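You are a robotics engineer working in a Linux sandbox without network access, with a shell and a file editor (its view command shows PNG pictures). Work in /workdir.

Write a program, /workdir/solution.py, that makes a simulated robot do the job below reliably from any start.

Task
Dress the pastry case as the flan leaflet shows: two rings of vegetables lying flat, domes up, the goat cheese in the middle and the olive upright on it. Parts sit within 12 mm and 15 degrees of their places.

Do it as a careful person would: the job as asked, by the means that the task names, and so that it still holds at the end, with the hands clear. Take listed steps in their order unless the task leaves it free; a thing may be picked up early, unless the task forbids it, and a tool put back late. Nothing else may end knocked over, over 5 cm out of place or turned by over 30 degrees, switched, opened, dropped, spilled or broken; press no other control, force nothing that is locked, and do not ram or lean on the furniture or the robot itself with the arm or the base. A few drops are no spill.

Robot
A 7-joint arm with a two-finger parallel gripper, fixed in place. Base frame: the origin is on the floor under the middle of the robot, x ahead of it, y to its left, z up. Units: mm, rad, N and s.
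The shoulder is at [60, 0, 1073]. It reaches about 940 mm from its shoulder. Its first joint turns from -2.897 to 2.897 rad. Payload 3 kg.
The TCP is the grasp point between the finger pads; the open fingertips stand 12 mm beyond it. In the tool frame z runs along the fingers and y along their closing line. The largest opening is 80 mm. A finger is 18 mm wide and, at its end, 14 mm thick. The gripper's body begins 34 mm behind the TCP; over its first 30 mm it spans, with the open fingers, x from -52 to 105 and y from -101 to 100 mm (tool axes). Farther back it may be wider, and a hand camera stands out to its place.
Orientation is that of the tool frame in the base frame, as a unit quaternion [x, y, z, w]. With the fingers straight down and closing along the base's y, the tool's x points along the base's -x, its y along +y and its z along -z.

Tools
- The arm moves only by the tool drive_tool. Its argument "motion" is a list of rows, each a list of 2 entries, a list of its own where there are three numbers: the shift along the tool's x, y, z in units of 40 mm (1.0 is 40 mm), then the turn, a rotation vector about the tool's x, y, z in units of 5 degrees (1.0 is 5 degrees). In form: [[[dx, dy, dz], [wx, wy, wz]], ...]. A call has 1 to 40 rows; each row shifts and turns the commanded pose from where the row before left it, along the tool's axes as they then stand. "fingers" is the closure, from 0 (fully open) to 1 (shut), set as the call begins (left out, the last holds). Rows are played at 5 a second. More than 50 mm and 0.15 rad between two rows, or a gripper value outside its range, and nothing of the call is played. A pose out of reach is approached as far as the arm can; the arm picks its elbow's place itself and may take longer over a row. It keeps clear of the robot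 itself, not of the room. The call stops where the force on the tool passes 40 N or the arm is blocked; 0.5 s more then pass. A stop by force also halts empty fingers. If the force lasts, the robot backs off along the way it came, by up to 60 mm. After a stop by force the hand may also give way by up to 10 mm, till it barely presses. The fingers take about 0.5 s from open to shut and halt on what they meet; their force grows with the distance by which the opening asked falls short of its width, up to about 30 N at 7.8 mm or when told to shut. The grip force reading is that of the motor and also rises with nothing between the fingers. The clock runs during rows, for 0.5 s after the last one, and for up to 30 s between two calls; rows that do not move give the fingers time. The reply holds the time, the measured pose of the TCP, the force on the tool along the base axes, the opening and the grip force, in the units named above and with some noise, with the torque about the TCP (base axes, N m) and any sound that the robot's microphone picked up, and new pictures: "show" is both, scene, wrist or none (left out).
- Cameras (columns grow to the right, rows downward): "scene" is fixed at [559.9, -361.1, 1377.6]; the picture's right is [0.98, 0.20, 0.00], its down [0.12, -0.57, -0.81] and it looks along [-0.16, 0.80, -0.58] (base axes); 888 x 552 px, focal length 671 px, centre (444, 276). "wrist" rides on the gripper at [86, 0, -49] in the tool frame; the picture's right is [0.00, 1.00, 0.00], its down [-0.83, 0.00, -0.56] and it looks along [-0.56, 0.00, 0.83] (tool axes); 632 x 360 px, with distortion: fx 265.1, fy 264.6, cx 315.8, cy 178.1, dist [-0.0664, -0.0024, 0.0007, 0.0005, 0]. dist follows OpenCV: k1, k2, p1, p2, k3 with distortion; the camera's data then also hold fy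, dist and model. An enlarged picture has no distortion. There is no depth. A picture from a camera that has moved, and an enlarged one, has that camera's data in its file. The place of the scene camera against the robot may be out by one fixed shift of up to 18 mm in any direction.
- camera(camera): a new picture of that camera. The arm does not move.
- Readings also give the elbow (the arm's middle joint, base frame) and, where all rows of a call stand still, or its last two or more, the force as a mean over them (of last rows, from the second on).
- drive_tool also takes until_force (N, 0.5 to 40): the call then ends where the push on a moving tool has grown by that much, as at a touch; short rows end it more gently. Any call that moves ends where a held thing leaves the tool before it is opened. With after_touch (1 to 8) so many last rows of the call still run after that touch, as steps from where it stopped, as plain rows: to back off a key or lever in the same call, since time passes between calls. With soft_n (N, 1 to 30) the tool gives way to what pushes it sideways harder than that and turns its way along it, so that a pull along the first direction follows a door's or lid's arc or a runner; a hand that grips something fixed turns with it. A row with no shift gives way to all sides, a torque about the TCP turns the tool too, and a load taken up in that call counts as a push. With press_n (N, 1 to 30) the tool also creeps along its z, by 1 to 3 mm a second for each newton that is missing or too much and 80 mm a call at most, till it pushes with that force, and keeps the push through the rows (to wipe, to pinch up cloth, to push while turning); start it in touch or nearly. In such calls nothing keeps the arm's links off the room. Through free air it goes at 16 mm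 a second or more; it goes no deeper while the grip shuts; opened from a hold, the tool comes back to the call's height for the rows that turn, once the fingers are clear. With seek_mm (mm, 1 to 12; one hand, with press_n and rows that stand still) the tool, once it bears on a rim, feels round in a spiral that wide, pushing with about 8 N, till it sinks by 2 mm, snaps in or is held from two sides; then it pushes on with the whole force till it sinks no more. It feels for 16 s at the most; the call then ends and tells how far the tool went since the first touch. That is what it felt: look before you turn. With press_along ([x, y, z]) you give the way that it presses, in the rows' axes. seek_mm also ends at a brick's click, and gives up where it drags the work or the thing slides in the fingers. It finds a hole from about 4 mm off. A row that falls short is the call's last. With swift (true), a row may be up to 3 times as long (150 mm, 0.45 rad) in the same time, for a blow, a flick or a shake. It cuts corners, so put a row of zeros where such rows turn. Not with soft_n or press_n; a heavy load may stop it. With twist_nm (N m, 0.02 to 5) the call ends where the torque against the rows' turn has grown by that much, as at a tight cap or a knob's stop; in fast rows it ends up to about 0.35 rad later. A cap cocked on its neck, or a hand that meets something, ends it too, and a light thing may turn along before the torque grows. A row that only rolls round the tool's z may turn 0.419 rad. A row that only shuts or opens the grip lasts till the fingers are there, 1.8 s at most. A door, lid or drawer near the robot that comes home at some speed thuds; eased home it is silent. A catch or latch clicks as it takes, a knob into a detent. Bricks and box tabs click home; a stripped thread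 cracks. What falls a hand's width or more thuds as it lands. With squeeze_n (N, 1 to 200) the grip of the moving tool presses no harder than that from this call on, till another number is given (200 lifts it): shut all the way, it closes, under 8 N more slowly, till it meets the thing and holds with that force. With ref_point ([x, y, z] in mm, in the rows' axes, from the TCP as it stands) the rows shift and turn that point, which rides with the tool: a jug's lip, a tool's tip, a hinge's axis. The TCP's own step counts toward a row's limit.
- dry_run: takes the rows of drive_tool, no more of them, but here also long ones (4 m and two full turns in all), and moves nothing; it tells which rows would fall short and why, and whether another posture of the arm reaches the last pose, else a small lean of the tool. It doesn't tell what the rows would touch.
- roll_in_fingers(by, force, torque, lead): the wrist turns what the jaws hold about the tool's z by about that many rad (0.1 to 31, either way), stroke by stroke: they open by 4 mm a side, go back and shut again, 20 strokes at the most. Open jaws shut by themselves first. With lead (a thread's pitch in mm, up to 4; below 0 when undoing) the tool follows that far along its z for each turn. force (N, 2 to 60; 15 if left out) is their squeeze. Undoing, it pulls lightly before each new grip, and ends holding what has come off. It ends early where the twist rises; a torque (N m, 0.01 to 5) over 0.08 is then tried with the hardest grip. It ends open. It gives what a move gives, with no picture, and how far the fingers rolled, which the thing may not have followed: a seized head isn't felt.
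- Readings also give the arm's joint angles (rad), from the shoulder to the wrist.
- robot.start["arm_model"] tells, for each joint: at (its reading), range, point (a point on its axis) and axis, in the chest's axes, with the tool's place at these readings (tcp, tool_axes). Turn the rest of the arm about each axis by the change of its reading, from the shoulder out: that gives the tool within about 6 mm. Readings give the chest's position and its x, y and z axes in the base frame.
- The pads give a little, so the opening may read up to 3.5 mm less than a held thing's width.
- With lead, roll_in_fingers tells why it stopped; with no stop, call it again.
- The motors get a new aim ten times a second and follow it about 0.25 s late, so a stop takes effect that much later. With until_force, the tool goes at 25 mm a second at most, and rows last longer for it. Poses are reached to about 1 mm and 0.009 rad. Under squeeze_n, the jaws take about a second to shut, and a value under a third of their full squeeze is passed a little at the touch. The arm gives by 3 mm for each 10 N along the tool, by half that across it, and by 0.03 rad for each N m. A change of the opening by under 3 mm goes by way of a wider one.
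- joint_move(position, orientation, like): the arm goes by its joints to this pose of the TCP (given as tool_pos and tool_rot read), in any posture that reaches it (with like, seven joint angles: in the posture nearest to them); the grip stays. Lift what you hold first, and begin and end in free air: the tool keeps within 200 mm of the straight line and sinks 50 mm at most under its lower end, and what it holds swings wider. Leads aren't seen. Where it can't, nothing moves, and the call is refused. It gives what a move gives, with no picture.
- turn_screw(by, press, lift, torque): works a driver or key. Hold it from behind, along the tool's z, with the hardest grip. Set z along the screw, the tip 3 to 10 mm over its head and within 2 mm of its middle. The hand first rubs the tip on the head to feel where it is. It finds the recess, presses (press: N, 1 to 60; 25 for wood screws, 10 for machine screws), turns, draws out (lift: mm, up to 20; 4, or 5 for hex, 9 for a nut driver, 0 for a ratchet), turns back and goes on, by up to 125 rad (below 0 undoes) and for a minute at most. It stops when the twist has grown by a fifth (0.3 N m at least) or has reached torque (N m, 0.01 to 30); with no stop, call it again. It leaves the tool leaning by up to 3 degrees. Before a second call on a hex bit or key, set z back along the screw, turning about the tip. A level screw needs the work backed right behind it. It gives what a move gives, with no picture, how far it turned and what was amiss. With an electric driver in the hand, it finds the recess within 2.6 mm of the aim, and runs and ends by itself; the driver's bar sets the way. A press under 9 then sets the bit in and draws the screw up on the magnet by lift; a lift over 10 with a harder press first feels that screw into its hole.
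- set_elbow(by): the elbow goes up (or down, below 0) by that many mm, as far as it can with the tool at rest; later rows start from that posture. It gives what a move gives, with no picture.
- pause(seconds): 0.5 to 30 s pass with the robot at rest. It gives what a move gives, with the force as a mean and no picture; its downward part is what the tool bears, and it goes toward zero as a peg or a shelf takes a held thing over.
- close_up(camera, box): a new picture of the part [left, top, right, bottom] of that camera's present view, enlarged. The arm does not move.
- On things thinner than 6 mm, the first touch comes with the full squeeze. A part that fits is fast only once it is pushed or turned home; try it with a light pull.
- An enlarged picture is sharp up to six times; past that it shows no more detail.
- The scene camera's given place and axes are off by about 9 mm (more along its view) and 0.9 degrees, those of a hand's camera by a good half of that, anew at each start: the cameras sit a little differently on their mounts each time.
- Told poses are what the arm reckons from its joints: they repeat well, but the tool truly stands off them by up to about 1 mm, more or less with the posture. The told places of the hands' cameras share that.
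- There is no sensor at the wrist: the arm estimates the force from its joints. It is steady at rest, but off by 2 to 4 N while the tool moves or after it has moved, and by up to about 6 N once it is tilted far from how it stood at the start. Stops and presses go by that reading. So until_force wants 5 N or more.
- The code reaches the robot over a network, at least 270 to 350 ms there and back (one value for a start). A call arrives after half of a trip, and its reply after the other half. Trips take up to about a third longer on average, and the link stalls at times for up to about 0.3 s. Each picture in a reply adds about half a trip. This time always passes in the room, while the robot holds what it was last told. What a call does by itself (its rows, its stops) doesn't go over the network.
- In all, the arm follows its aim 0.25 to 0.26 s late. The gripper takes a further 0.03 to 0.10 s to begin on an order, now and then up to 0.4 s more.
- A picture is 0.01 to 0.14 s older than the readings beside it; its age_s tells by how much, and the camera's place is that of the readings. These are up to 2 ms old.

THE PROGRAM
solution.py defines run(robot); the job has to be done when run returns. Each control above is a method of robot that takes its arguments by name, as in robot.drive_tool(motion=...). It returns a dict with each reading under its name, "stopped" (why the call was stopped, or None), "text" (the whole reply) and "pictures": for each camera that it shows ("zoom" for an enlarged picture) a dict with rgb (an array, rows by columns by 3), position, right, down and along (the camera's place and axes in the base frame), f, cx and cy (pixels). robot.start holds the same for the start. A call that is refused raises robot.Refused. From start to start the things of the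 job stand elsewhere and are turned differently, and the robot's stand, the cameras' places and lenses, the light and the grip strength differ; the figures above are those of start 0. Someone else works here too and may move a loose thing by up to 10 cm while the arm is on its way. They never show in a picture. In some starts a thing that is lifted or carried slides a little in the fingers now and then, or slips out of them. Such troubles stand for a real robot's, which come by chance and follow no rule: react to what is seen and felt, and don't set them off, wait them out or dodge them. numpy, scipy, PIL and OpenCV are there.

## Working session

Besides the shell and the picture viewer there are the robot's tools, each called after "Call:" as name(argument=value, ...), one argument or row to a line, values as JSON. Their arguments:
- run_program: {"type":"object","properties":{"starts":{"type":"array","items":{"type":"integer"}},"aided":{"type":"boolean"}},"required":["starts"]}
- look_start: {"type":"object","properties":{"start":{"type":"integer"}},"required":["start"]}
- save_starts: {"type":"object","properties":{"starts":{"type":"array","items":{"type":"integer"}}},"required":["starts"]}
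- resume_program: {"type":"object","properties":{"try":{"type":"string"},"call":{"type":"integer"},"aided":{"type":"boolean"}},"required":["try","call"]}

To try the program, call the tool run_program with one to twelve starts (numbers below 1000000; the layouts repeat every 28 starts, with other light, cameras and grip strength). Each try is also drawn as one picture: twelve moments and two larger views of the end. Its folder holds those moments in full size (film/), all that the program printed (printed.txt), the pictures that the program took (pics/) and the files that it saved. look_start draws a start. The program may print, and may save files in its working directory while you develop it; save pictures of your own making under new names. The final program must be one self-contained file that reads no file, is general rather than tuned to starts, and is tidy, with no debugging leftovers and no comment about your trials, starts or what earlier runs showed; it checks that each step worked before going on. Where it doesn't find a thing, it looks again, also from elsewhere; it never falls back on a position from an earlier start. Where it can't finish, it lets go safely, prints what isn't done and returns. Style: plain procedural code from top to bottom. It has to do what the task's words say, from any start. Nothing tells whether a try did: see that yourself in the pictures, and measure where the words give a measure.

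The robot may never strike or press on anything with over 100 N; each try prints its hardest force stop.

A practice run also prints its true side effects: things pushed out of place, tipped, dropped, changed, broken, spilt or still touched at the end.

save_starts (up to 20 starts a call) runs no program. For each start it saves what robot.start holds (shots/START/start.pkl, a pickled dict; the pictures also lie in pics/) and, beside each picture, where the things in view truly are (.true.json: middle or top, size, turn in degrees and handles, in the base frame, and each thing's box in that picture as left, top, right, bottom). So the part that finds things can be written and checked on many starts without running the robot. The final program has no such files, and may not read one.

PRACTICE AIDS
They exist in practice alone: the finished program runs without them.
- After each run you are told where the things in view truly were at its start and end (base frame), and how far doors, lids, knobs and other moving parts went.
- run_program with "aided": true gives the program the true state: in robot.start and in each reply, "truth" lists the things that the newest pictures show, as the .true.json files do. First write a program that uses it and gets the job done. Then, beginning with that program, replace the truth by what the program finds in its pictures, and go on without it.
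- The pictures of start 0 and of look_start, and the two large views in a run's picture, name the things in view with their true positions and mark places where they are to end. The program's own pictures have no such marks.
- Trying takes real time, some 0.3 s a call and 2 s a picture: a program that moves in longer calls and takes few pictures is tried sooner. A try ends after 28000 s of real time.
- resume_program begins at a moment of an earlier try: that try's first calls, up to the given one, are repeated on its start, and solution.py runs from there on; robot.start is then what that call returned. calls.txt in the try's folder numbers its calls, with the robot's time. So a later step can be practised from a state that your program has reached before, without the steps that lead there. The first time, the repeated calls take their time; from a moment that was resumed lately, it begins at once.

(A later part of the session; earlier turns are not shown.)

```bash
cd /workdir/work; cat p6_arm.py p7_plan.py
```

```text
# ---------------------------------------------------------------- the hand and its room to move

def hand(yaw, pitch=0.0):
    """Tool axes as columns: the camera looks out along yaw, and pitch swings it upward."""
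    yaw, pitch = np.broadcast_arrays(yaw, pitch)
    return Rotation.from_euler("ZY", np.stack([yaw, pitch + np.pi], -1)).as_matrix()


def lean_and_yaw(tcp, frame):
    """The hand's lean from straight down, its yaw, and the last joint's turn from the middle of its range."""
    lean = unit(np.cross(-UP, frame[..., 2])) * angle_between(-UP, frame[..., 2])[..., None]
    middle = bearing(tcp - SHOULDER) + np.pi / 4
    twist = wrap(bearing(Rotation.from_rotvec(-lean).apply(-frame[..., 0])) - middle)
    return lean, middle + twist, twist


def wrist(tcp, frame):
    """The centres of the arm's last two joints."""
    last = tcp - 207 * frame[..., 2]
    return last, last + 88 * unit(np.cross(frame[..., 2], np.cross(SHOULDER - last, frame[..., 2])))


def strain(tcp, frame):
    """0 for an easy pose, rising to 1 at the limit of the arm's reach or of its last two joints."""
    reach = wrist(tcp, frame)[1] - SHOULDER
    span = length(reach)
    droop = np.arccos(np.clip((span ** 2 + FOREARM ** 2 - UPPER_ARM ** 2) / (2 * span * FOREARM), -1, 1))
    forearm = np.arcsin(reach[..., 2] / span) - droop
    pointing = np.arctan2(frame[..., 2, 2], np.sum(frame[..., 2] * heading(bearing(reach)), axis=-1))
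    return np.max([ramp(span, 680, 712), ramp(wrap(pointing - forearm), 0.1, 0.33),
                   ramp(abs(lean_and_yaw(tcp, frame)[2]), 2.1, 2.55)], axis=0)


def hand_points(tcp, frame, width):
    """Points on the hand for each of several poses, and the room that each point needs."""
    tips = [(x, y, z) for z, xs in ((12, (-5.5, 0, 5.5)), (10.5, (-8, 8)), (7, (-9, -4, 4, 9)), (1, (-9, 0, 9)))
            for x in xs for y in (0, 5, 10, 15)]
    shanks = [(x, y, z) for z, ys in ((-6, (0, 15)), (-15, (8, 21)), (-24, (14, 26))) for x in (-9, 9) for y in ys]
    fingers = np.array(tips + shanks, float)
    body = [(x, y, -37) for x in (-20, 20) for y in np.linspace(-101, 101, 11)]
    body += [(x, y, z) for x, z in ((-27, -100), (27, -100)) for y in (-101, 101)]
    body += [(x, y, z) for x, z in ((-54, -46), (-54, -85), (98, -49), (113, -71), (76, -64)) for y in (-14, 0, 14)]
    spread = np.broadcast_to(width, len(tcp))[:, None, None] / 2 * np.array([0, 1, 0])
    local = np.concatenate([fingers + spread, (fingers + spread) * [1, -1, 1], body + 0 * spread], axis=1)
    joints = np.stack([tcp - 125 * frame[..., 2], *wrist(tcp, frame)], axis=1)
    points = np.concatenate([tcp[:, None] + local @ frame.transpose(0, 2, 1), joints], axis=1)
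    return points, np.concatenate([np.zeros(2 * len(fingers)), np.full(len(body), 2.0), [48, 62, 66]])


def upright_distance(job, points):
    """Distance from the leaflet and from whatever may stand beyond the table's ends."""
    board, leaflet = job["board"], job["leaflet"]
    distance = board["half"][0] + 200 - abs((points - board["centre"]) @ board["axes"][0])
    offset = points - leaflet["foot"]
    face = UP * np.sin(LEAFLET_LEAN) - heading(leaflet["angle"] + np.pi / 2) * np.cos(LEAFLET_LEAN)
    beside = abs(offset @ heading(leaflet["angle"])) - LEAFLET_WIDTH / 2 - 20
    return np.minimum(distance, np.max([offset @ face, beside, offset[..., 2] - 275], axis=0) - 12)


def clearance(job, points, needs, things, most):
    """For each set of points, the least height over the ground and the least gap to anything else, up to most."""
    needs = np.broadcast_to(needs, points.shape[:2])
    over = points[..., 2] - ground(job, points, 4.0) - needs
    gap = np.minimum(upright_distance(job, points) - needs, most)
    low = over < most + 45
    spots = points[low]
    if len(spots):
        nearest = solid_distance(spots, job["case"]["centre"], UP, CASE_WALL)
        for thing in things:
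            close = np.all(abs(spots[:, :2] - thing["centre"][:2]) < 25 + most + needs[low, None], axis=1)
            nearest[close] = np.minimum(nearest[close], thing_distance(spots[close], thing))
        gap[low] = np.minimum(gap[low], nearest - needs[low])
    return over.min(axis=1), gap.min(axis=1)


# ---------------------------------------------------------------- moving

def pose(job):
    return np.array(job["reading"]["tool_pos"], float), Rotation.from_quat(job["reading"]["tool_rot"]).as_matrix()


def path(poses, step):
    """Poses in small steps through the given ones, never turning the last joint across its stop."""
    places, frames = [poses[0][0]], [poses[0][1]]
    for start, end in zip(poses, poses[1:]):
        (lean, yaw, _), (next_lean, next_yaw, _) = lean_and_yaw(*start), lean_and_yaw(*end)
        rows = max(length(end[0] - start[0]) / step, np.hypot(length(next_lean - lean), next_yaw - yaw) / 0.125)
        for t in np.linspace(0, 1, int(np.ceil(rows - 1e-6)) + 1)[1:]:
            places.append(start[0] + t * (end[0] - start[0]))
            frames.append(turn(lean + t * (next_lean - lean)) @ hand(yaw + t * (next_yaw - yaw)))
    return np.array(places), np.array(frames)


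def drive(job, poses, step=45.0, **options):
    """Move through the poses; tell whether the hand arrived."""
    places, frames = path([pose(job)] + poses, step)
    if len(places) == 1:
        return True
    shifts = np.einsum("nij,ni->nj", frames[:-1], np.diff(places, axis=0)) / 40
    turns = Rotation.from_matrix(frames[:-1].transpose(0, 2, 1) @ frames[1:]).as_rotvec(degrees=True) / 5
    rows = np.stack([shifts, turns], axis=1).tolist() + [STILL]
    for first in range(0, len(rows), 40):
        job["reading"] = job["robot"].drive_tool(motion=rows[first:first + 40], **options)
        if job["reading"]["stopped"]:
            break
    tcp, frame = pose(job)
    note("drive", len(rows), tcp - places[-1], job["reading"]["stopped"]) if job["reading"]["stopped"] or length(tcp - places[-1]) > 2 else 0  #D
    return length(tcp - places[-1]) < 3.0 and Rotation.from_matrix(frame.T @ frames[-1]).magnitude() < 0.04


def set_fingers(job, width, **options):
    job["reading"] = job["robot"].drive_tool(motion=[STILL] * 2, fingers=float(np.clip(1 - width / 80, 0, 1)), **options)


def travel(job, tcp, frame, level=None):
    """Rise to a level above the things, cross over by a way that clears the leaflet, and sink to the pose."""
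    start, now = pose(job)
    if level is None:
        level = job["board"]["centre"][2] + 75
    ends = [(np.append(place[:2], max(place[2], level)), axes) for place, axes in ((start, now), (tcp, frame))]
    routes = []
    for back, up in ((0, 0), (0, 30), (50, 0), (100, 20), (160, 60), (220, 150)):
        detour = [(place - back * heading(bearing(place)) + up * UP, axes) for place, axes in ends]
        route = [ends[0], *(detour if back or up else ()), ends[1]]
        places, frames = path(route, 20.0)
        points, needs = hand_points(places, frames, job["reading"]["width"])
        room = np.min(clearance(job, points, needs, job["things"], 8.0))
        overreach = np.any(strain(places, frames)[1:-1] >= 1)
        routes.append((min(room, 6.0) - 3 * overreach - (back + up) / 200, route))
        if routes[-1][0] >= 6.0:
            break
    return drive(job, max(routes, key=lambda entry: entry[0])[1] + [(tcp, frame)])


def snap(job):
    """A view from the hand camera."""
    picture = job["robot"].camera(camera="wrist")["pictures"]["wrist"]
    frame = Rotation.from_matrix(np.array([picture["right"], picture["down"], picture["along"]]).T @ CAMERA_AXES).as_matrix()
    view = make_view(picture, (picture["position"] - frame @ CAMERA_AT, frame), job["reading"]["width"])
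    aim_view(view, job["mount"])
    if "leaflet" in job:
        view["job"] = job
    return view


def look(job, spot, height, yaw, slant=0.0, pitch=0.0):
    """View a spot from this height, as nearly as the arm can with this yaw, pitch and slant of the sight line."""
    yaws, pitches, aims = combinations(yaw + np.arange(-12, 12) * np.pi / 12, pitch + np.arange(-4, 5) * 0.15,
                                       np.arange(0.2, 0.7, 0.075))
    frames = hand(yaws, pitches)
    sight = heading(yaws) * np.sin(aims - pitches)[:, None] - UP * np.cos(aims - pitches)[:, None]
    places = spot + sight * height / sight[:, 2:] - frames @ CAMERA_AT
    cost = (0.5 * abs(wrap(yaws - yaw)) + abs(pitches - pitch) + 1.5 * abs(aims - pitches - slant)
            + 0.5 * strain(places, frames) + 9 * (strain(places, frames) > 0.8))
    room = np.min(clearance(job, *hand_points(places, frames, 80.0), job["things"], 20.0), axis=0)
    best = np.argmin(cost - room / 4)
    travel(job, places[best], frames[best])
    return snap(job)


# ---------------------------------------------------------------- choosing how to grip and how to set down

def yaw_change(job, places, frames):
    return abs(lean_and_yaw(places, frames)[1] - lean_and_yaw(*pose(job))[1])


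def grips(thing):
    """Ways to take a part between the pads: tool axes, the point on the pads' middle line, its width there, a cost."""
    kind, axis = thing["kind"], thing["axis"]
    lying = kind not in DOMES and tilt(thing) > 1.0
    frames, pads, spans, costs = [], [], [], []
    for top in (axis, -axis) if lying else (axis * np.sign(axis[2]),):
        spins, pitches = combinations(bearing(top) + np.radians(np.arange(0, 360, 180 if lying else 7.5)),
                                      np.radians(np.arange(-60, 61, 2.5) if lying else np.arange(-72, 73, 8)))
        height = 8.0 if kind in DOMES else HEIGHT[kind] / 2 if lying else 11.5
        frames.append(turn(unit(np.cross(UP, top)) * angle_between(UP, top)) @ hand(spins, pitches))
        pads.append(np.tile(thing["centre"] + top * (height - HEIGHT[kind] / 2), (len(spins), 1)))
        spans.append(np.full(len(spins), 2 * RADIUS[kind]))
        costs.append(abs(pitches) * np.where(pitches < 0, 11.0, 8.0))
    if lying:
        yaws, pitches = combinations(bearing(axis) + np.array([-0.5, 0.5]) * np.pi, np.radians(np.arange(-40, 41, 10)))
        frames.append(hand(yaws, pitches))
        pads.append(np.tile(thing["centre"], (len(yaws), 1)))
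        spans.append(np.full(len(yaws), HEIGHT[kind]))
        costs.append(14.0 + 5 * abs(pitches))
    return map(np.concatenate, (frames, pads, spans, costs))


def plan_grip(job, thing, like=None):
    """The best pose and opening for taking the part, or None; like is a pose to keep near to."""
    frames, pads, spans, costs = grips(thing)
    index, depths, gaps = combinations(np.arange(len(frames)), (2.0, 3.5, 5.0), (6.0, 3.5, 1.8))
    depths = depths + (0.0 if thing["kind"] in DOMES else 1.0)
    frames, spans, costs = frames[index], spans[index], costs[index]
    places = pads[index] - (FINGERTIP - depths)[:, None] * frames[..., 2]
    effort = strain(places, frames)
    costs += 3 * effort + 4 * abs(frames[:, 2, 1]) - 0.8 * gaps + 0.3 * yaw_change(job, places, frames)
    costs += 0.5 * abs(depths - (5.0 if thing["kind"] in DOMES else 6.0 if thing["kind"] == "olive" else 3.0))
    for place, frame, penalty in job["failed"] + ([(*like, -1.5)] if like else []):
        costs += penalty * (length(places - place) < 25) * (np.einsum("nij,ij->n", frames, frame) > 2.9)
    able = np.flatnonzero((effort < 1) & (frames[:, 2, 2] < -0.5))
    if not len(able):
        return None
    places, frames, spans, gaps, costs = (column[able] for column in (places, frames, spans, gaps, costs))
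    over, gap = clearance(job, *hand_points(places, frames, spans + 2 * gaps), without(job["things"], thing), 6.0)
    costs += 3 * np.maximum(2.8 - over, 0) + 1.2 * (6.0 - gap) + 3 * np.maximum(2.0 - gap, 0)
    costs[(over < 1.2) | (gap < -1.0)] = np.inf
    best = costs.argmin()
    if np.isinf(costs[best]):
        return None
    note("grip", show(thing), "cost %.1f over %.1f gap %.1f open %.1f" % (costs[best], over[best], gap[best], gaps[best]), show_pose(places[best], frames[best]))  #D
    return {"pose": (places[best], frames[best]), "span": spans[best], "width": spans[best] + 2 * gaps[best]}


def plan_release(job, held, spot, leeway, slant):
    """The best pose for setting the held part down on the spot, within leeway of it and slant of flat."""
    kind, axis = held["kind"], held["axis"] * -np.sign(held["axis"][2] + 1e-9)
    flat = 0.0 if abs(axis[1]) > 0.7 else np.arctan2(axis[0], -axis[2])
    eased = np.unique(np.minimum(np.radians(np.arange(0, slant + 1, 3)), abs(flat)))
    steps = np.arange(-3, 4) * leeway / 3 if leeway else [0.0]
    yaws, slants, along, aside = combinations(np.radians(np.arange(0, 360, 5)), eased, steps, steps)
    frames = hand(yaws, flat - np.sign(flat) * slants)
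    upness = abs((frames @ axis)[:, 2:])
    sag = np.max(PROFILE[kind][:, 0] * np.sqrt(1 - np.minimum(upness, 1) ** 2)
                 - (PROFILE[kind][:, 1] - HEIGHT[kind] / 2) * upness, axis=1)
    centres = spot + np.c_[along, aside, sag + 1.0]
    places = centres - frames @ held["centre"]
    effort, miss = strain(places, frames), np.hypot(along, aside)
    able = np.flatnonzero((effort < 1) & (miss <= 1.05 * leeway))
    if not len(able):
        return None
    places, frames, centres, slants, effort, miss = (c[able] for c in (places, frames, centres, slants, effort, miss))
    width = max(job["reading"]["width"] + 3.6, held["span"] + (8.0 if kind == "olive" else 2.4))
    beside = [thing for thing in job["things"] if thing["centre"][2] > spot[2] - 5]
    over, gap = clearance(job, *hand_points(places, frames, width), beside, 5.0)
    rim = centres[:, None] + RADIUS[kind] * heading(np.arange(24) * np.pi / 12) - (HEIGHT[kind] / 2 - 2) * UP
    room = clearance(job, rim, 0.0, beside, 3.0)[1]
    lift = np.maximum(2.0 - over, 0)
    costs = (0.3 * miss + 0.03 * miss ** 2 - 1.0 * gap - 1.5 * np.minimum(gap, 2.5) - 1.2 * room + 14 * slants
             + 1.5 * lift + 2 * effort + 0.25 * yaw_change(job, places, frames))
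    best = costs.argmin()
    note("release", "cost %.1f gap %.1f room %.1f miss %.1f lift %.1f flat %.0f slant %.0f" % (costs[best], gap[best], room[best], miss[best], lift[best], np.degrees(flat), np.degrees(slants[best])), show_pose(places[best], frames[best]))  #D
    return {"pose": (places[best] + lift[best] * UP, frames[best]), "width": width, "cost": costs[best],
            "gap": min(gap[best], room[best]), "lift": lift[best], "foot": centres[best] * [1, 1, 0] + spot[2] * UP}


def plan_parking(job, held):
    """Where to lay the held part on the board so that it can be gripped afresh."""
    board = job["board"]
    spots = plane(board["centre"], board["angle"], board["half"] - 50, 20.0).reshape(-1, 3)
    room = np.min([length((spots - job["case"]["centre"])[:, :2]) - 137]
                  + [length((spots - thing["centre"])[:, :2]) - 20 for thing in job["things"]], axis=0)
    merit = (np.minimum(room, 130 if held["kind"] == "olive" else 70) - 0.05 * length(spots - pose(job)[0])
             - 0.4 * np.maximum(abs(length(spots[:, :2] - SHOULDER[:2]) - 560) - 90, 0))
    plans = [plan_release(job, held, spot, 0.0, 18 if held["kind"] == "olive" else 36)
             for spot in spots[np.argsort(-merit)[:16:3]]]
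    return min(filter(None, plans), key=lambda plan: round(plan["cost"]), default=None)
```

```bash
cd /workdir/work; cat p8_main.py; cat x_debug.py; cat rp.py; cat sub.py; cat lg.sh
```

```text
# ---------------------------------------------------------------- getting to know the table

def rough_case(job):
    """Find the case roughly with the scene camera, or else by sweeping the hand camera round."""
    heights = np.arange(600, 920, 20)
    best = spot_case([make_view(job["robot"].start["pictures"]["scene"])], np.zeros(3), 1100, heights)
    tcp, frame = pose(job)
    level = max(tcp[2], SHOULDER[2] + 30)
    drive(job, [(np.append(tcp[:2], level), frame)], fingers=0.0)
    for angle in bearing(tcp) + np.array([0.0, 0.6, -0.6, 1.2, -1.2]):
        if best[0] > 0.75:
            break
        drive(job, [(heading(angle) * 480 + level * UP, hand(angle, 0.2))])
        views = [snap(job), make_view(job["robot"].camera(camera="scene")["pictures"]["scene"])]
        best = max([best] + [spot_case([view], np.zeros(3), 1100, heights) for view in views], key=lambda b: b[0])
    return best[1] if best[0] > 0.45 else None


def overview(job, centre, swing):
    """Four views of the table from well above everything on it."""
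    out = bearing(centre) + swing
    views = []
    for along, back, yaw, pitch in ((0, -80, 0.0, 0.3), (-170, -80, 0.15, 0.25), (0, 40, 0.0, 0.0), (170, -80, -0.15, 0.25)):
        frame = hand(out + yaw, pitch)
        tcp = centre + back * heading(out) + along * heading(out - np.pi / 2) + 330 * UP
        while strain(tcp, frame) > 0.5 and length(tcp[:2]) > 300:
            tcp -= 10 * heading(bearing(tcp))
        drive(job, [(tcp, frame)])
        views.append(snap(job))
    return views


def map_table(job, views, filling):
    """Settle the case, the board and the leaflet; tell whether all three were seen."""
    job["case"] = fit(views, part("case", filling + RIM_OVER_FILLING * UP), [25, 12, 6, 4], LEVEL)
    centre = job["case"]["centre"] - (RIM_OVER_FILLING + FILLING_OVER_BOARD) * UP
    board = find_board(views, centre, bearing(centre) - np.pi / 2, np.radians(np.arange(-45, 46)), 4.0)
    job["board"] = find_board(views, board["centre"], board["angle"], np.radians(np.arange(-1.5, 1.6, 0.25)), 1.5)
    job["leaflet"] = find_leaflet(views, job["board"])
    note("table", show(job["case"]), job["board"]["centre"], job["board"]["half"] * 2, "%.2f %.3f leaflet %.2f" % (np.degrees(job["board"]["angle"]), job["board"]["score"], job["leaflet"]["score"]))  #D
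    return job["board"]["score"] > 0.012 and job["leaflet"]["score"] > 0.3


def facing(job):
    """The direction in which someone at the table faces it."""
    return job["board"]["angle"] + np.pi / 2


def survey(job, swing=0.0):
    """Views that cover the board and the table round it."""
    board = job["board"]
    return [look(job, board["centre"] + np.array([along, back, 0]) @ board["axes"], 260, facing(job) + yaw + swing, 0.3, 0.1)
            for along, back, yaw in ((-350, -100, 1.4), (-330, 110, 0.4), (-110, 170, 0.0), (110, 170, 0.0), (350, 110, -0.4),
                                     (370, -100, -1.2), (220, -170, 0.0), (0, -170, 0.0), (-220, -170, 0.0))]


def take_full_stock(job, views):
    board = job["board"]
    take_stock(job, views, board["centre"] + 35 * board["axes"][1], board["half"] + [110, 80])
    note("stock", *map(show, sorted(job["things"], key=lambda t: t["kind"])))  #D


def get_bearings(job):
    """Find the case, the board and the leaflet, calibrate the hand camera and list the parts."""
    for swing in (0.0, 0.3, -0.3):
        centre = rough_case(job)
        if centre is None:
            return False
        high = overview(job, centre, swing)
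        centre = spot_case(high, centre, 250, centre[2] + np.arange(-90, 60, 8))[1]
        if centre is None or not map_table(job, high, centre - 20 * UP):
            continue
        for retry in (0.0, 0.2):
            filling = job["case"]["centre"] - RIM_OVER_FILLING * UP
            close = [look(job, filling, height, facing(job) + yaw + retry, slant, pitch) for height, yaw, slant, pitch in
                     ((300, 0.0, 0.0, 0.3), (140, -1.4, 0.5, 0.0), (170, -0.5, -0.2, 0.45), (230, 0.4, 0.65, -0.2), (140, 1.6, 0.5, 0.0))]
            calibration = calibrate(close, filling)
            if calibration:
                break
            find_case(job)
        else:
            continue
        solution, pairs = calibration
        set_mount(job, high + close, solution)
        views = survey(job)
        take_full_stock(job, views)
        flat = [thing for thing in job["things"] if tilt(thing) < 0.01]
        solution = solve_mount(pairs + match_parts(high + close + views, flat, solution[6]), solution, 1.0)[0]
        set_mount(job, high + close + views, solution)
        take_full_stock(job, views)
        check_case(job)
        return True
    return False


def set_mount(job, views, solution):
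    """Adopt a solution for the camera's mount and the filling's height."""
    job["mount"] = solution[:6]
    note("mount", solution[:3], solution[3:6] * 1000, solution[6:])  #D
    for view in views:
        aim_view(view, job["mount"])
    map_table(job, views, np.append(job["case"]["centre"][:2], solution[6]))


def find_case(job):
    """Look down on the case and follow it if it has moved; return the last view."""
    for height, swing in ((250, 0.0), (330, 0.5), (330, -0.8)):
        case = job["case"]
        view = look(job, case["centre"] - RIM_OVER_FILLING * UP, height, lean_and_yaw(*pose(job))[1] + swing, 0.17, 0.3)
        found = fit([view], case, [8, 5, 4], LEVEL)
        if found["score"] < 0.5:
            spot = spot_case([view], case["centre"], 320, case["centre"][2:])[1]
            found = fit([view], case if spot is None else part("case", spot), [25, 12, 6, 4], LEVEL)
        shift = found["centre"] - case["centre"]
        note("case", show(found), shift)  #D
        if found["score"] > 0.35:
            job["case"] = dict(found, centre=case["centre"] + shift * (0.3 if length(shift) < 3 else 1.0))
            if length(shift) < 10:
                break
            for thing in job["things"]:
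                if length(thing["centre"] - case["centre"]) < CASE_WALL[0, 0]:
                    thing["centre"] = thing["centre"] + shift
    return view


def check_case(job, sides=0):
    """Look at the case from above, and from the sides too till every part in it has shown clearly."""
    views = [find_case(job)]
    inside = [thing for thing in job["things"] if in_case(job, thing["centre"])]
    doubtful = [thing for thing in inside if not shows(views[0], thing)]
    yaw = lean_and_yaw(*pose(job))[1]
    for yaw in sorted(facing(job) + np.array([-1.0, 0.2, 1.4]), key=lambda side: abs(side - yaw)):
        if not doubtful and len(views) > sides:
            break
        views.append(look(job, job["case"]["centre"], 170, yaw, 0.5))
        doubtful = [thing for thing in doubtful if not shows(views[-1], thing)]
    take_stock(job, views, job["case"]["centre"], (135, 135))
    for thing in job["things"]:
        for old in inside:
            if length(thing["centre"] - old["centre"]) < 3 and max(tilt(thing), tilt(old)) < 0.01:
                thing["centre"] = 0.6 * old["centre"] + 0.4 * thing["centre"]
    note("in case", len(views), *map(show, doubtful), "|", *[show(t) for t in job["things"] if in_case(job, t["centre"]) and (t["score"] < SURE[t["kind"]] - 0.15 or tilt(t) > 0.01)], len(job["things"]))  #D


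def search_round(job, spot):
    """Look about a spot from three sides for parts that have moved."""
    spot = np.append(spot[:2], ground(job, spot))
    check_case(job)
    take_stock(job, [look(job, spot, 240, facing(job) + yaw, 0.3, 0.15) for yaw in (-1.0, 0.3, 1.6)], spot, (160, 160))
    note("searched", spot, *[show(t) for t in job["things"] if length(t["centre"] - spot) < 200], len(job["things"]))  #D


# ---------------------------------------------------------------- moving one part

def case_unmoved(job, views):
    """Whether the rim, as far as these views show it, is where it is thought to be."""
    found = fit(views, job["case"], [4], LEVEL)
    return found["score"] > 0.3 or sum(len(find_edges(view, job["case"], 4)[0]) for view in views) < 14


def holding(job, held):
    return held["span"] * 0.7 < job["reading"]["width"] < held["span"] + 5


def carry_level(job, held):
    """The height of the TCP at which the held part just clears the case and what lies in it."""
    return job["case"]["centre"][2] + 11 + abs(held["centre"][2]) + 0.5 * HEIGHT[held["kind"]] + (
        0.5 * RADIUS[held["kind"]] * max(abs(held["axis"][0]), length(pose(job)[1][:2, 2])))


def measure_held(job, view, held):
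    """How the part sits between the pads, in the tool's frame, as the hand camera shows it."""
    tcp, frame = view["tool"]
    # The olive is too round to show how it is turned.
    swivel = frame[:, 1] * (held["kind"] != "olive")
    freedom = np.array([[*2 * frame[:, 0], 0, 0, 0], [*2.5 * frame[:, 2], 0, 0, 0], [0, 0, 0, *0.12 * swivel]])
    expected = dict(held, centre=tcp + frame @ held["centre"], axis=frame @ held["axis"])
    agreement = fit([view], expected, [2], freedom)["score"]
    starts = [dict(expected, axis=turn(angle * swivel) @ expected["axis"]) for angle in (0.0, -0.35, 0.35)]
    found = max((fit([view], start, [8, 5, 4, 3, 2, 2], freedom) for start in starts), key=lambda f: f["score"])
    seen = dict(found, centre=(found["centre"] - tcp) @ frame, axis=found["axis"] @ frame)
    note("held %.2f -> %.2f" % (agreement, found["score"]), held["centre"], seen["centre"] - held["centre"], "turn %.0f" % np.degrees(np.cross(held["axis"], seen["axis"])[1]))  #D
    return seen if found["score"] > max(1.5 * agreement, 0.35) else held


def approach(job, thing):
    """Look at the part from two sides and hover over it; the part as now seen and the grip for it, or None."""
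    kind, spot = thing["kind"], thing["centre"]
    grip = plan_grip(job, thing)
    yaw = lean_and_yaw(*grip["pose"])[1] if grip else facing(job)
    side = yaw - np.sign(yaw - bearing(spot) - np.pi / 4) * 1.2
    views = [look(job, spot, 150, side, 0.45, 0.1)]
    if kind == "olive" or not shows(views[0], thing):
        views.append(look(job, spot, 150, side + 0.6, 0.1, 0.1))
    hover = None
    for _ in range(4):
        if not case_unmoved(job, views[-1:]):
            check_case(job)
            return None
        if hover and fit(views[-1:], thing, [4, 2.5, 2], LEVEL)["score"] < 0.3:
            job["failed"].append((*grip["pose"], 3.0))
            views = views[-1:]
        take_stock(job, views, spot, (75, 75))
        thing = nearest(job, kind, spot, 25)
        if thing is None:
            if sum(other["kind"] == kind for other in job["things"]) < COUNT[kind]:
                search_round(job, spot)
            return None
        grip = plan_grip(job, thing, grip and grip["pose"])
        if grip is None:
            return None
        tcp, frame = grip["pose"]
        if hover and length(tcp + 55 * UP - hover[0]) < 12 and np.sum(frame * hover[1]) > 2.9:
            return thing, grip
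        hover = (tcp + 55 * UP, frame)
        if not travel(job, *hover):
            job["failed"].append((tcp, frame, 10.0))
        views.append(snap(job))
    return None


def pick_up(job, thing, grip):
    """Grip the part and lift it; how it sits in the hand, or None if it is not there."""
    tcp, frame = grip["pose"]
    set_fingers(job, grip["width"])
    arrived = (drive(job, [(tcp - 16 * frame[:, 2] + 14 * UP, frame)], 20.0)
               and drive(job, [(tcp - 16 * frame[:, 2], frame), (tcp, frame)], 5.0, until_force=TOUCH))
    now, axes = pose(job)
    held = dict(thing, centre=(thing["centre"] - now) @ axes * [1, 0, 1], axis=thing["axis"] @ axes, span=grip["span"])
    held["axis"] = unit(held["axis"] * ([0, 1, 0] if abs(held["axis"][1]) > 0.7 else [1, 0, 1]))
    if arrived:
        set_fingers(job, 0.0, squeeze_n=SQUEEZE)
        note("shut", job["reading"]["width"], job["reading"]["grip_force"], job["reading"]["force"])  #D
    if not (arrived and holding(job, held)):
        job["failed"].append((tcp, frame, 4.0 if arrived else 8.0))
        withdraw(job, grip["width"])
        return None
    job["things"] = without(job["things"], thing)
    drive(job, [(np.append(now[:2], max(carry_level(job, held), now[2] + 25)), axes)], 14.0)
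    return measure_held(job, snap(job), held) if holding(job, held) else None


def withdraw(job, width):
    """Open the fingers this far, lift them clear and open them fully."""
    set_fingers(job, width)
    tcp, frame = pose(job)
    drive(job, [(tcp + 12 * UP, frame), (tcp + 42 * UP, frame)], 10.0)
    set_fingers(job, 80.0)


def set_down(job, held, choose):
    """Carry the held part to where choose plans it and let go; tell whether it got there in the hand."""
    plan = choose(job, held)
    for _ in range(4):
        if plan is None:
            break
        tcp, frame = plan["pose"]
        level = max(carry_level(job, held), tcp[2] + 12)
        arrived = travel(job, np.append(tcp[:2], level), frame, level)
        if not holding(job, held):
            return False
        view = snap(job)
        seen = measure_held(job, view, held)
        if not case_unmoved(job, [view]):
            check_case(job)
        elif seen is held and arrived:
            break
        held, plan = seen, choose(job, seen)
    if not holding(job, held):
        return False
    if plan is None:
        tcp, frame = pose(job)
        plan = {"pose": (np.append(tcp[:2], ground(job, tcp) + 20), frame), "width": held["span"] + 4, "foot": None}
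    drive(job, [plan["pose"]], 5.0, until_force=TOUCH)
    note("down", pose(job)[0] - plan["pose"][0], job["reading"]["force"], job["reading"]["width"])  #D
    if not holding(job, held):
        return False
    if pose(job)[0][2] > plan["pose"][0][2] + 7 and choose is not plan_parking:
        return set_down(job, held, plan_parking)
    if plan["foot"] is not None:
        job["things"].append(flat_at(held["kind"], plan["foot"], plan["foot"][2]))
    withdraw(job, plan["width"])
    return True


# ---------------------------------------------------------------- the recipe

def places(job):
    """Every place in the leaflet's order: the kind, the spot under it, and the spot to aim for."""
    filling = job["case"]["centre"] - RIM_OVER_FILLING * UP
    result = []
    for kind, radius, angles in RECIPE:
        foot = filling + (HEIGHT["cheese"] * UP if kind == "olive" else 0.0)
        for way in heading(job["board"]["angle"] + np.radians(angles)):
            result.append((kind, foot + radius * way, foot + (radius + FINGER_ROOM.get(kind, 0.0)) * way))
    return result


def occupant(job, kind, foot):
    """The part that sits properly at this place, if there is one."""
    thing = nearest(job, kind, foot + HEIGHT[kind] / 2 * UP, 9.5)
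    return thing if thing and tilt(thing) < 0.17 else None


def fill_place(job, index, tries):
    """One attempt at bringing a part to the place with this number."""
    kind, _, aim = places(job)[index]
    settled = [occupant(job, *place[:2]) for place in places(job)]
    spare = [thing for thing in without(job["things"], *settled) if thing["kind"] == kind]
    if not spare or tries % 4 == 3:
        set_fingers(job, 80.0)
        check_case(job)
        take_full_stock(job, survey(job, 0.5 * (tries % 3 - 1)))
        return
    thing = min(spare, key=lambda thing: length(thing["centre"] - aim) * (length(thing["centre"] - aim) > 60) + 150 * sum(
        length(thing["centre"] - place) < 30 for place, _, _ in job["failed"]))
    chosen = approach(job, thing)
    if chosen is None:
        job["failed"].append((thing["centre"], np.eye(3), 0.0))
        return

    def choose(job, held):
        plan = plan_release(job, held, places(job)[index][2], 0.0 if kind == "olive" else 6.0, 9)
        square = abs(held["axis"][0]) < 0.12
        if plan and abs(held["axis"][1]) < 0.7 and plan["lift"] < 4 and plan["gap"] > (-1.5 if square else 2.0) and (
                kind != "olive" or abs(held["axis"][0]) < 0.4):
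            return plan
        return plan_parking(job, held)

    held = pick_up(job, *chosen)
    if held and set_down(job, held, choose):
        check_case(job)
    else:
        spot = pose(job)[0]
        note("LOST OR MISSED", spot, job["reading"]["width"])  #D
        travel(job, spot + 30 * UP, pose(job)[1])
        set_fingers(job, 80.0)
        search_round(job, spot)


def dress(job):
    """Fill the places in order till a close look finds them all filled; return the numbers of those that are not."""
    tries = np.zeros(sum(COUNT.values()), int)
    checked = False
    while True:
        empty = [i for i, (kind, foot, _) in enumerate(places(job)) if occupant(job, kind, foot) is None]
        todo = [i for i in empty if tries[i] < 12]
        if todo:
            note("=== place", todo[0], places(job)[todo[0]][0], "try", tries[todo[0]], "clock", job["reading"]["clock"], job=job)  #D
            fill_place(job, todo[0], tries[todo[0]])
            tries[todo[0]] += 1
        elif checked:
            return empty
        else:
            check_case(job, 3)
            note("final", *["%s %.1f" % (show(occupant(job, k, f)), length((occupant(job, k, f)["centre"] - f)[:2])) for k, f, _ in places(job) if occupant(job, k, f)])  #D
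        checked = not todo


def run(robot):
    job = {"robot": robot, "reading": robot.start, "mount": np.zeros(6), "things": [], "failed": []}
    if not get_bearings(job):
        print("Not done: the case, the board or the leaflet could not be made out; nothing was touched.")
        return
    empty = dress(job)
    centre = job["case"]["centre"]
    travel(job, centre - 180 * heading(facing(job)) + 260 * UP, hand(facing(job)))
    if empty:
        print("Not done: no part sits properly at the place of:", ", ".join(places(job)[i][0] for i in empty))
    else:
        print("The flan is dressed.")


import copy, pickle, time, traceback
np.set_printoptions(precision=1, suppress=True, linewidth=250)
_S = {"out": None, "n": 0, "log": [], "jobs": {}}
def show(t): return "%s(%.0f,%.0f,%.1f|%d|%.2f)" % (t["kind"][:3], *t["centre"], np.degrees(tilt(t)), t["score"])
def show_pose(p, f):
    l, y, t = lean_and_yaw(p, f)
    return "yaw %.0f lean %.0f strain %.1f" % (np.degrees(y), np.degrees(length(l)), strain(p, f))
def note(*x, job=None):
    if job: _S["jobs"][_S["n"]] = copy.deepcopy({k: v for k, v in job.items() if k not in ("robot", "reading")})
    print("[%d]" % _S["n"], *x, file=_S["out"], flush=True)
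_run = run
class _Robot:
    def __init__(s, r): s.r = r; s.start = r.start; s.Refused = r.Refused
    def __getattr__(s, name):
        def call(**k):
            r = getattr(s.r, name)(**k); _S["n"] += 1
            _S["log"].append((name, k, dict(r, pictures={c: dict(p, rgb=None) for c, p in r.get("pictures", {}).items()})))
            return r
        return call
def run(robot):
    _S["out"] = open("out.txt", "w"); t0 = time.process_time()
    try: _run(_Robot(robot))
    finally:
        note("cpu", time.process_time() - t0)
        pickle.dump((robot.start, _S["log"]), open("log.pkl", "wb")); pickle.dump(_S["jobs"], open("jobs.pkl", "wb"))
# loads a run's log; view(n) gives the wrist view of call n
from lib import *
import os,time
class Replay:
    class Refused(Exception): pass
    def __init__(s,run):
        s.dir=f'/workdir/runs/{run}'; s.start,s.log=pickle.load(open(s.dir+'/log.pkl','rb')); s.n=0
        s.files={}
        for c in ('wrist','scene'):
            fs=sorted(glob.glob(f'{s.dir}/pics/*_{c}.png'),key=lambda f:int(os.path.basename(f).split('_')[0]))
            calls=[i+1 for i,(n,k,r) in enumerate(s.log) if c in r['pictures']]
            s.files.update({(n,c):f for n,f in zip(calls,fs[len(fs)-len(calls):])})
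    def reply(s,n):
        name,k,r=s.log[n-1]; r=dict(r)
        r['pictures']={c:dict(p,rgb=cv2.imread(s.files[n,c])[...,::-1].copy()) for c,p in r['pictures'].items()}
        return r
    def __getattr__(s,name):
        def call(**k):
            s.n+=1
            assert s.log[s.n-1][0]==name,(s.n,name,s.log[s.n-1][0])
            return s.reply(s.n)
        return call
    def view(s,job,n):
        r=s.reply(n); p=r['pictures']['wrist']
        fr=Rotation.from_matrix(np.array([p['right'],p['down'],p['along']]).T@CAMERA_AXES).as_matrix()
        v=make_view(p,(p['position']-fr@CAMERA_AT,fr),next(x[2]['width'] for x in s.log[n-1::-1] if 'width' in x[2])); aim_view(v,job['mount']); v['job']=job; v['n']=n
        return v
    def shots(s): return [i+1 for i,(n,k,r) in enumerate(s.log) if 'wrist' in r['pictures']]
    def job(s,n):
        if 'jobs' not in s.__dict__: s.jobs=pickle.load(open(s.dir+'/jobs.pkl','rb'))
        j=s.jobs[max(k for k in s.jobs if k<=n)]
        return dict(j,things=[dict(t) for t in j['things']],reading=next(x[2] for x in s.log[n-1::-1] if 'width' in x[2]))
    def raw(s,n,scale=1): return cv2.resize(s.reply(n)['pictures']['wrist']['rgb'][...,::-1],None,fx=scale,fy=scale,interpolation=cv2.INTER_CUBIC)
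def sub(f,a,b):
    s=open(f).read(); assert s.count(a)==1,(f,a,s.count(a)); open(f,'w').write(s.replace(a,b))
def between(f,a,b,new):
    s=open(f).read(); i=s.index(a); j=s.index(b,i) if b else len(s); open(f,'w').write(s[:i]+new+s[j:])
#!/bin/bash
# lg.sh run from to
awk -v a=$2 -v b=$3 '{n=substr($1,2)+0} n>=a&&n<=b' /workdir/runs/$1/out.txt | awk '!(/release/ && p~/release/){print} {p=$0}' | sed 's/ strain 0.0//; s/: the force on the tool changed.*/ FORCE/; s/ over [0-9.]* gap 6.0 open 6.0//' | cut -c1-${4:-150}
```

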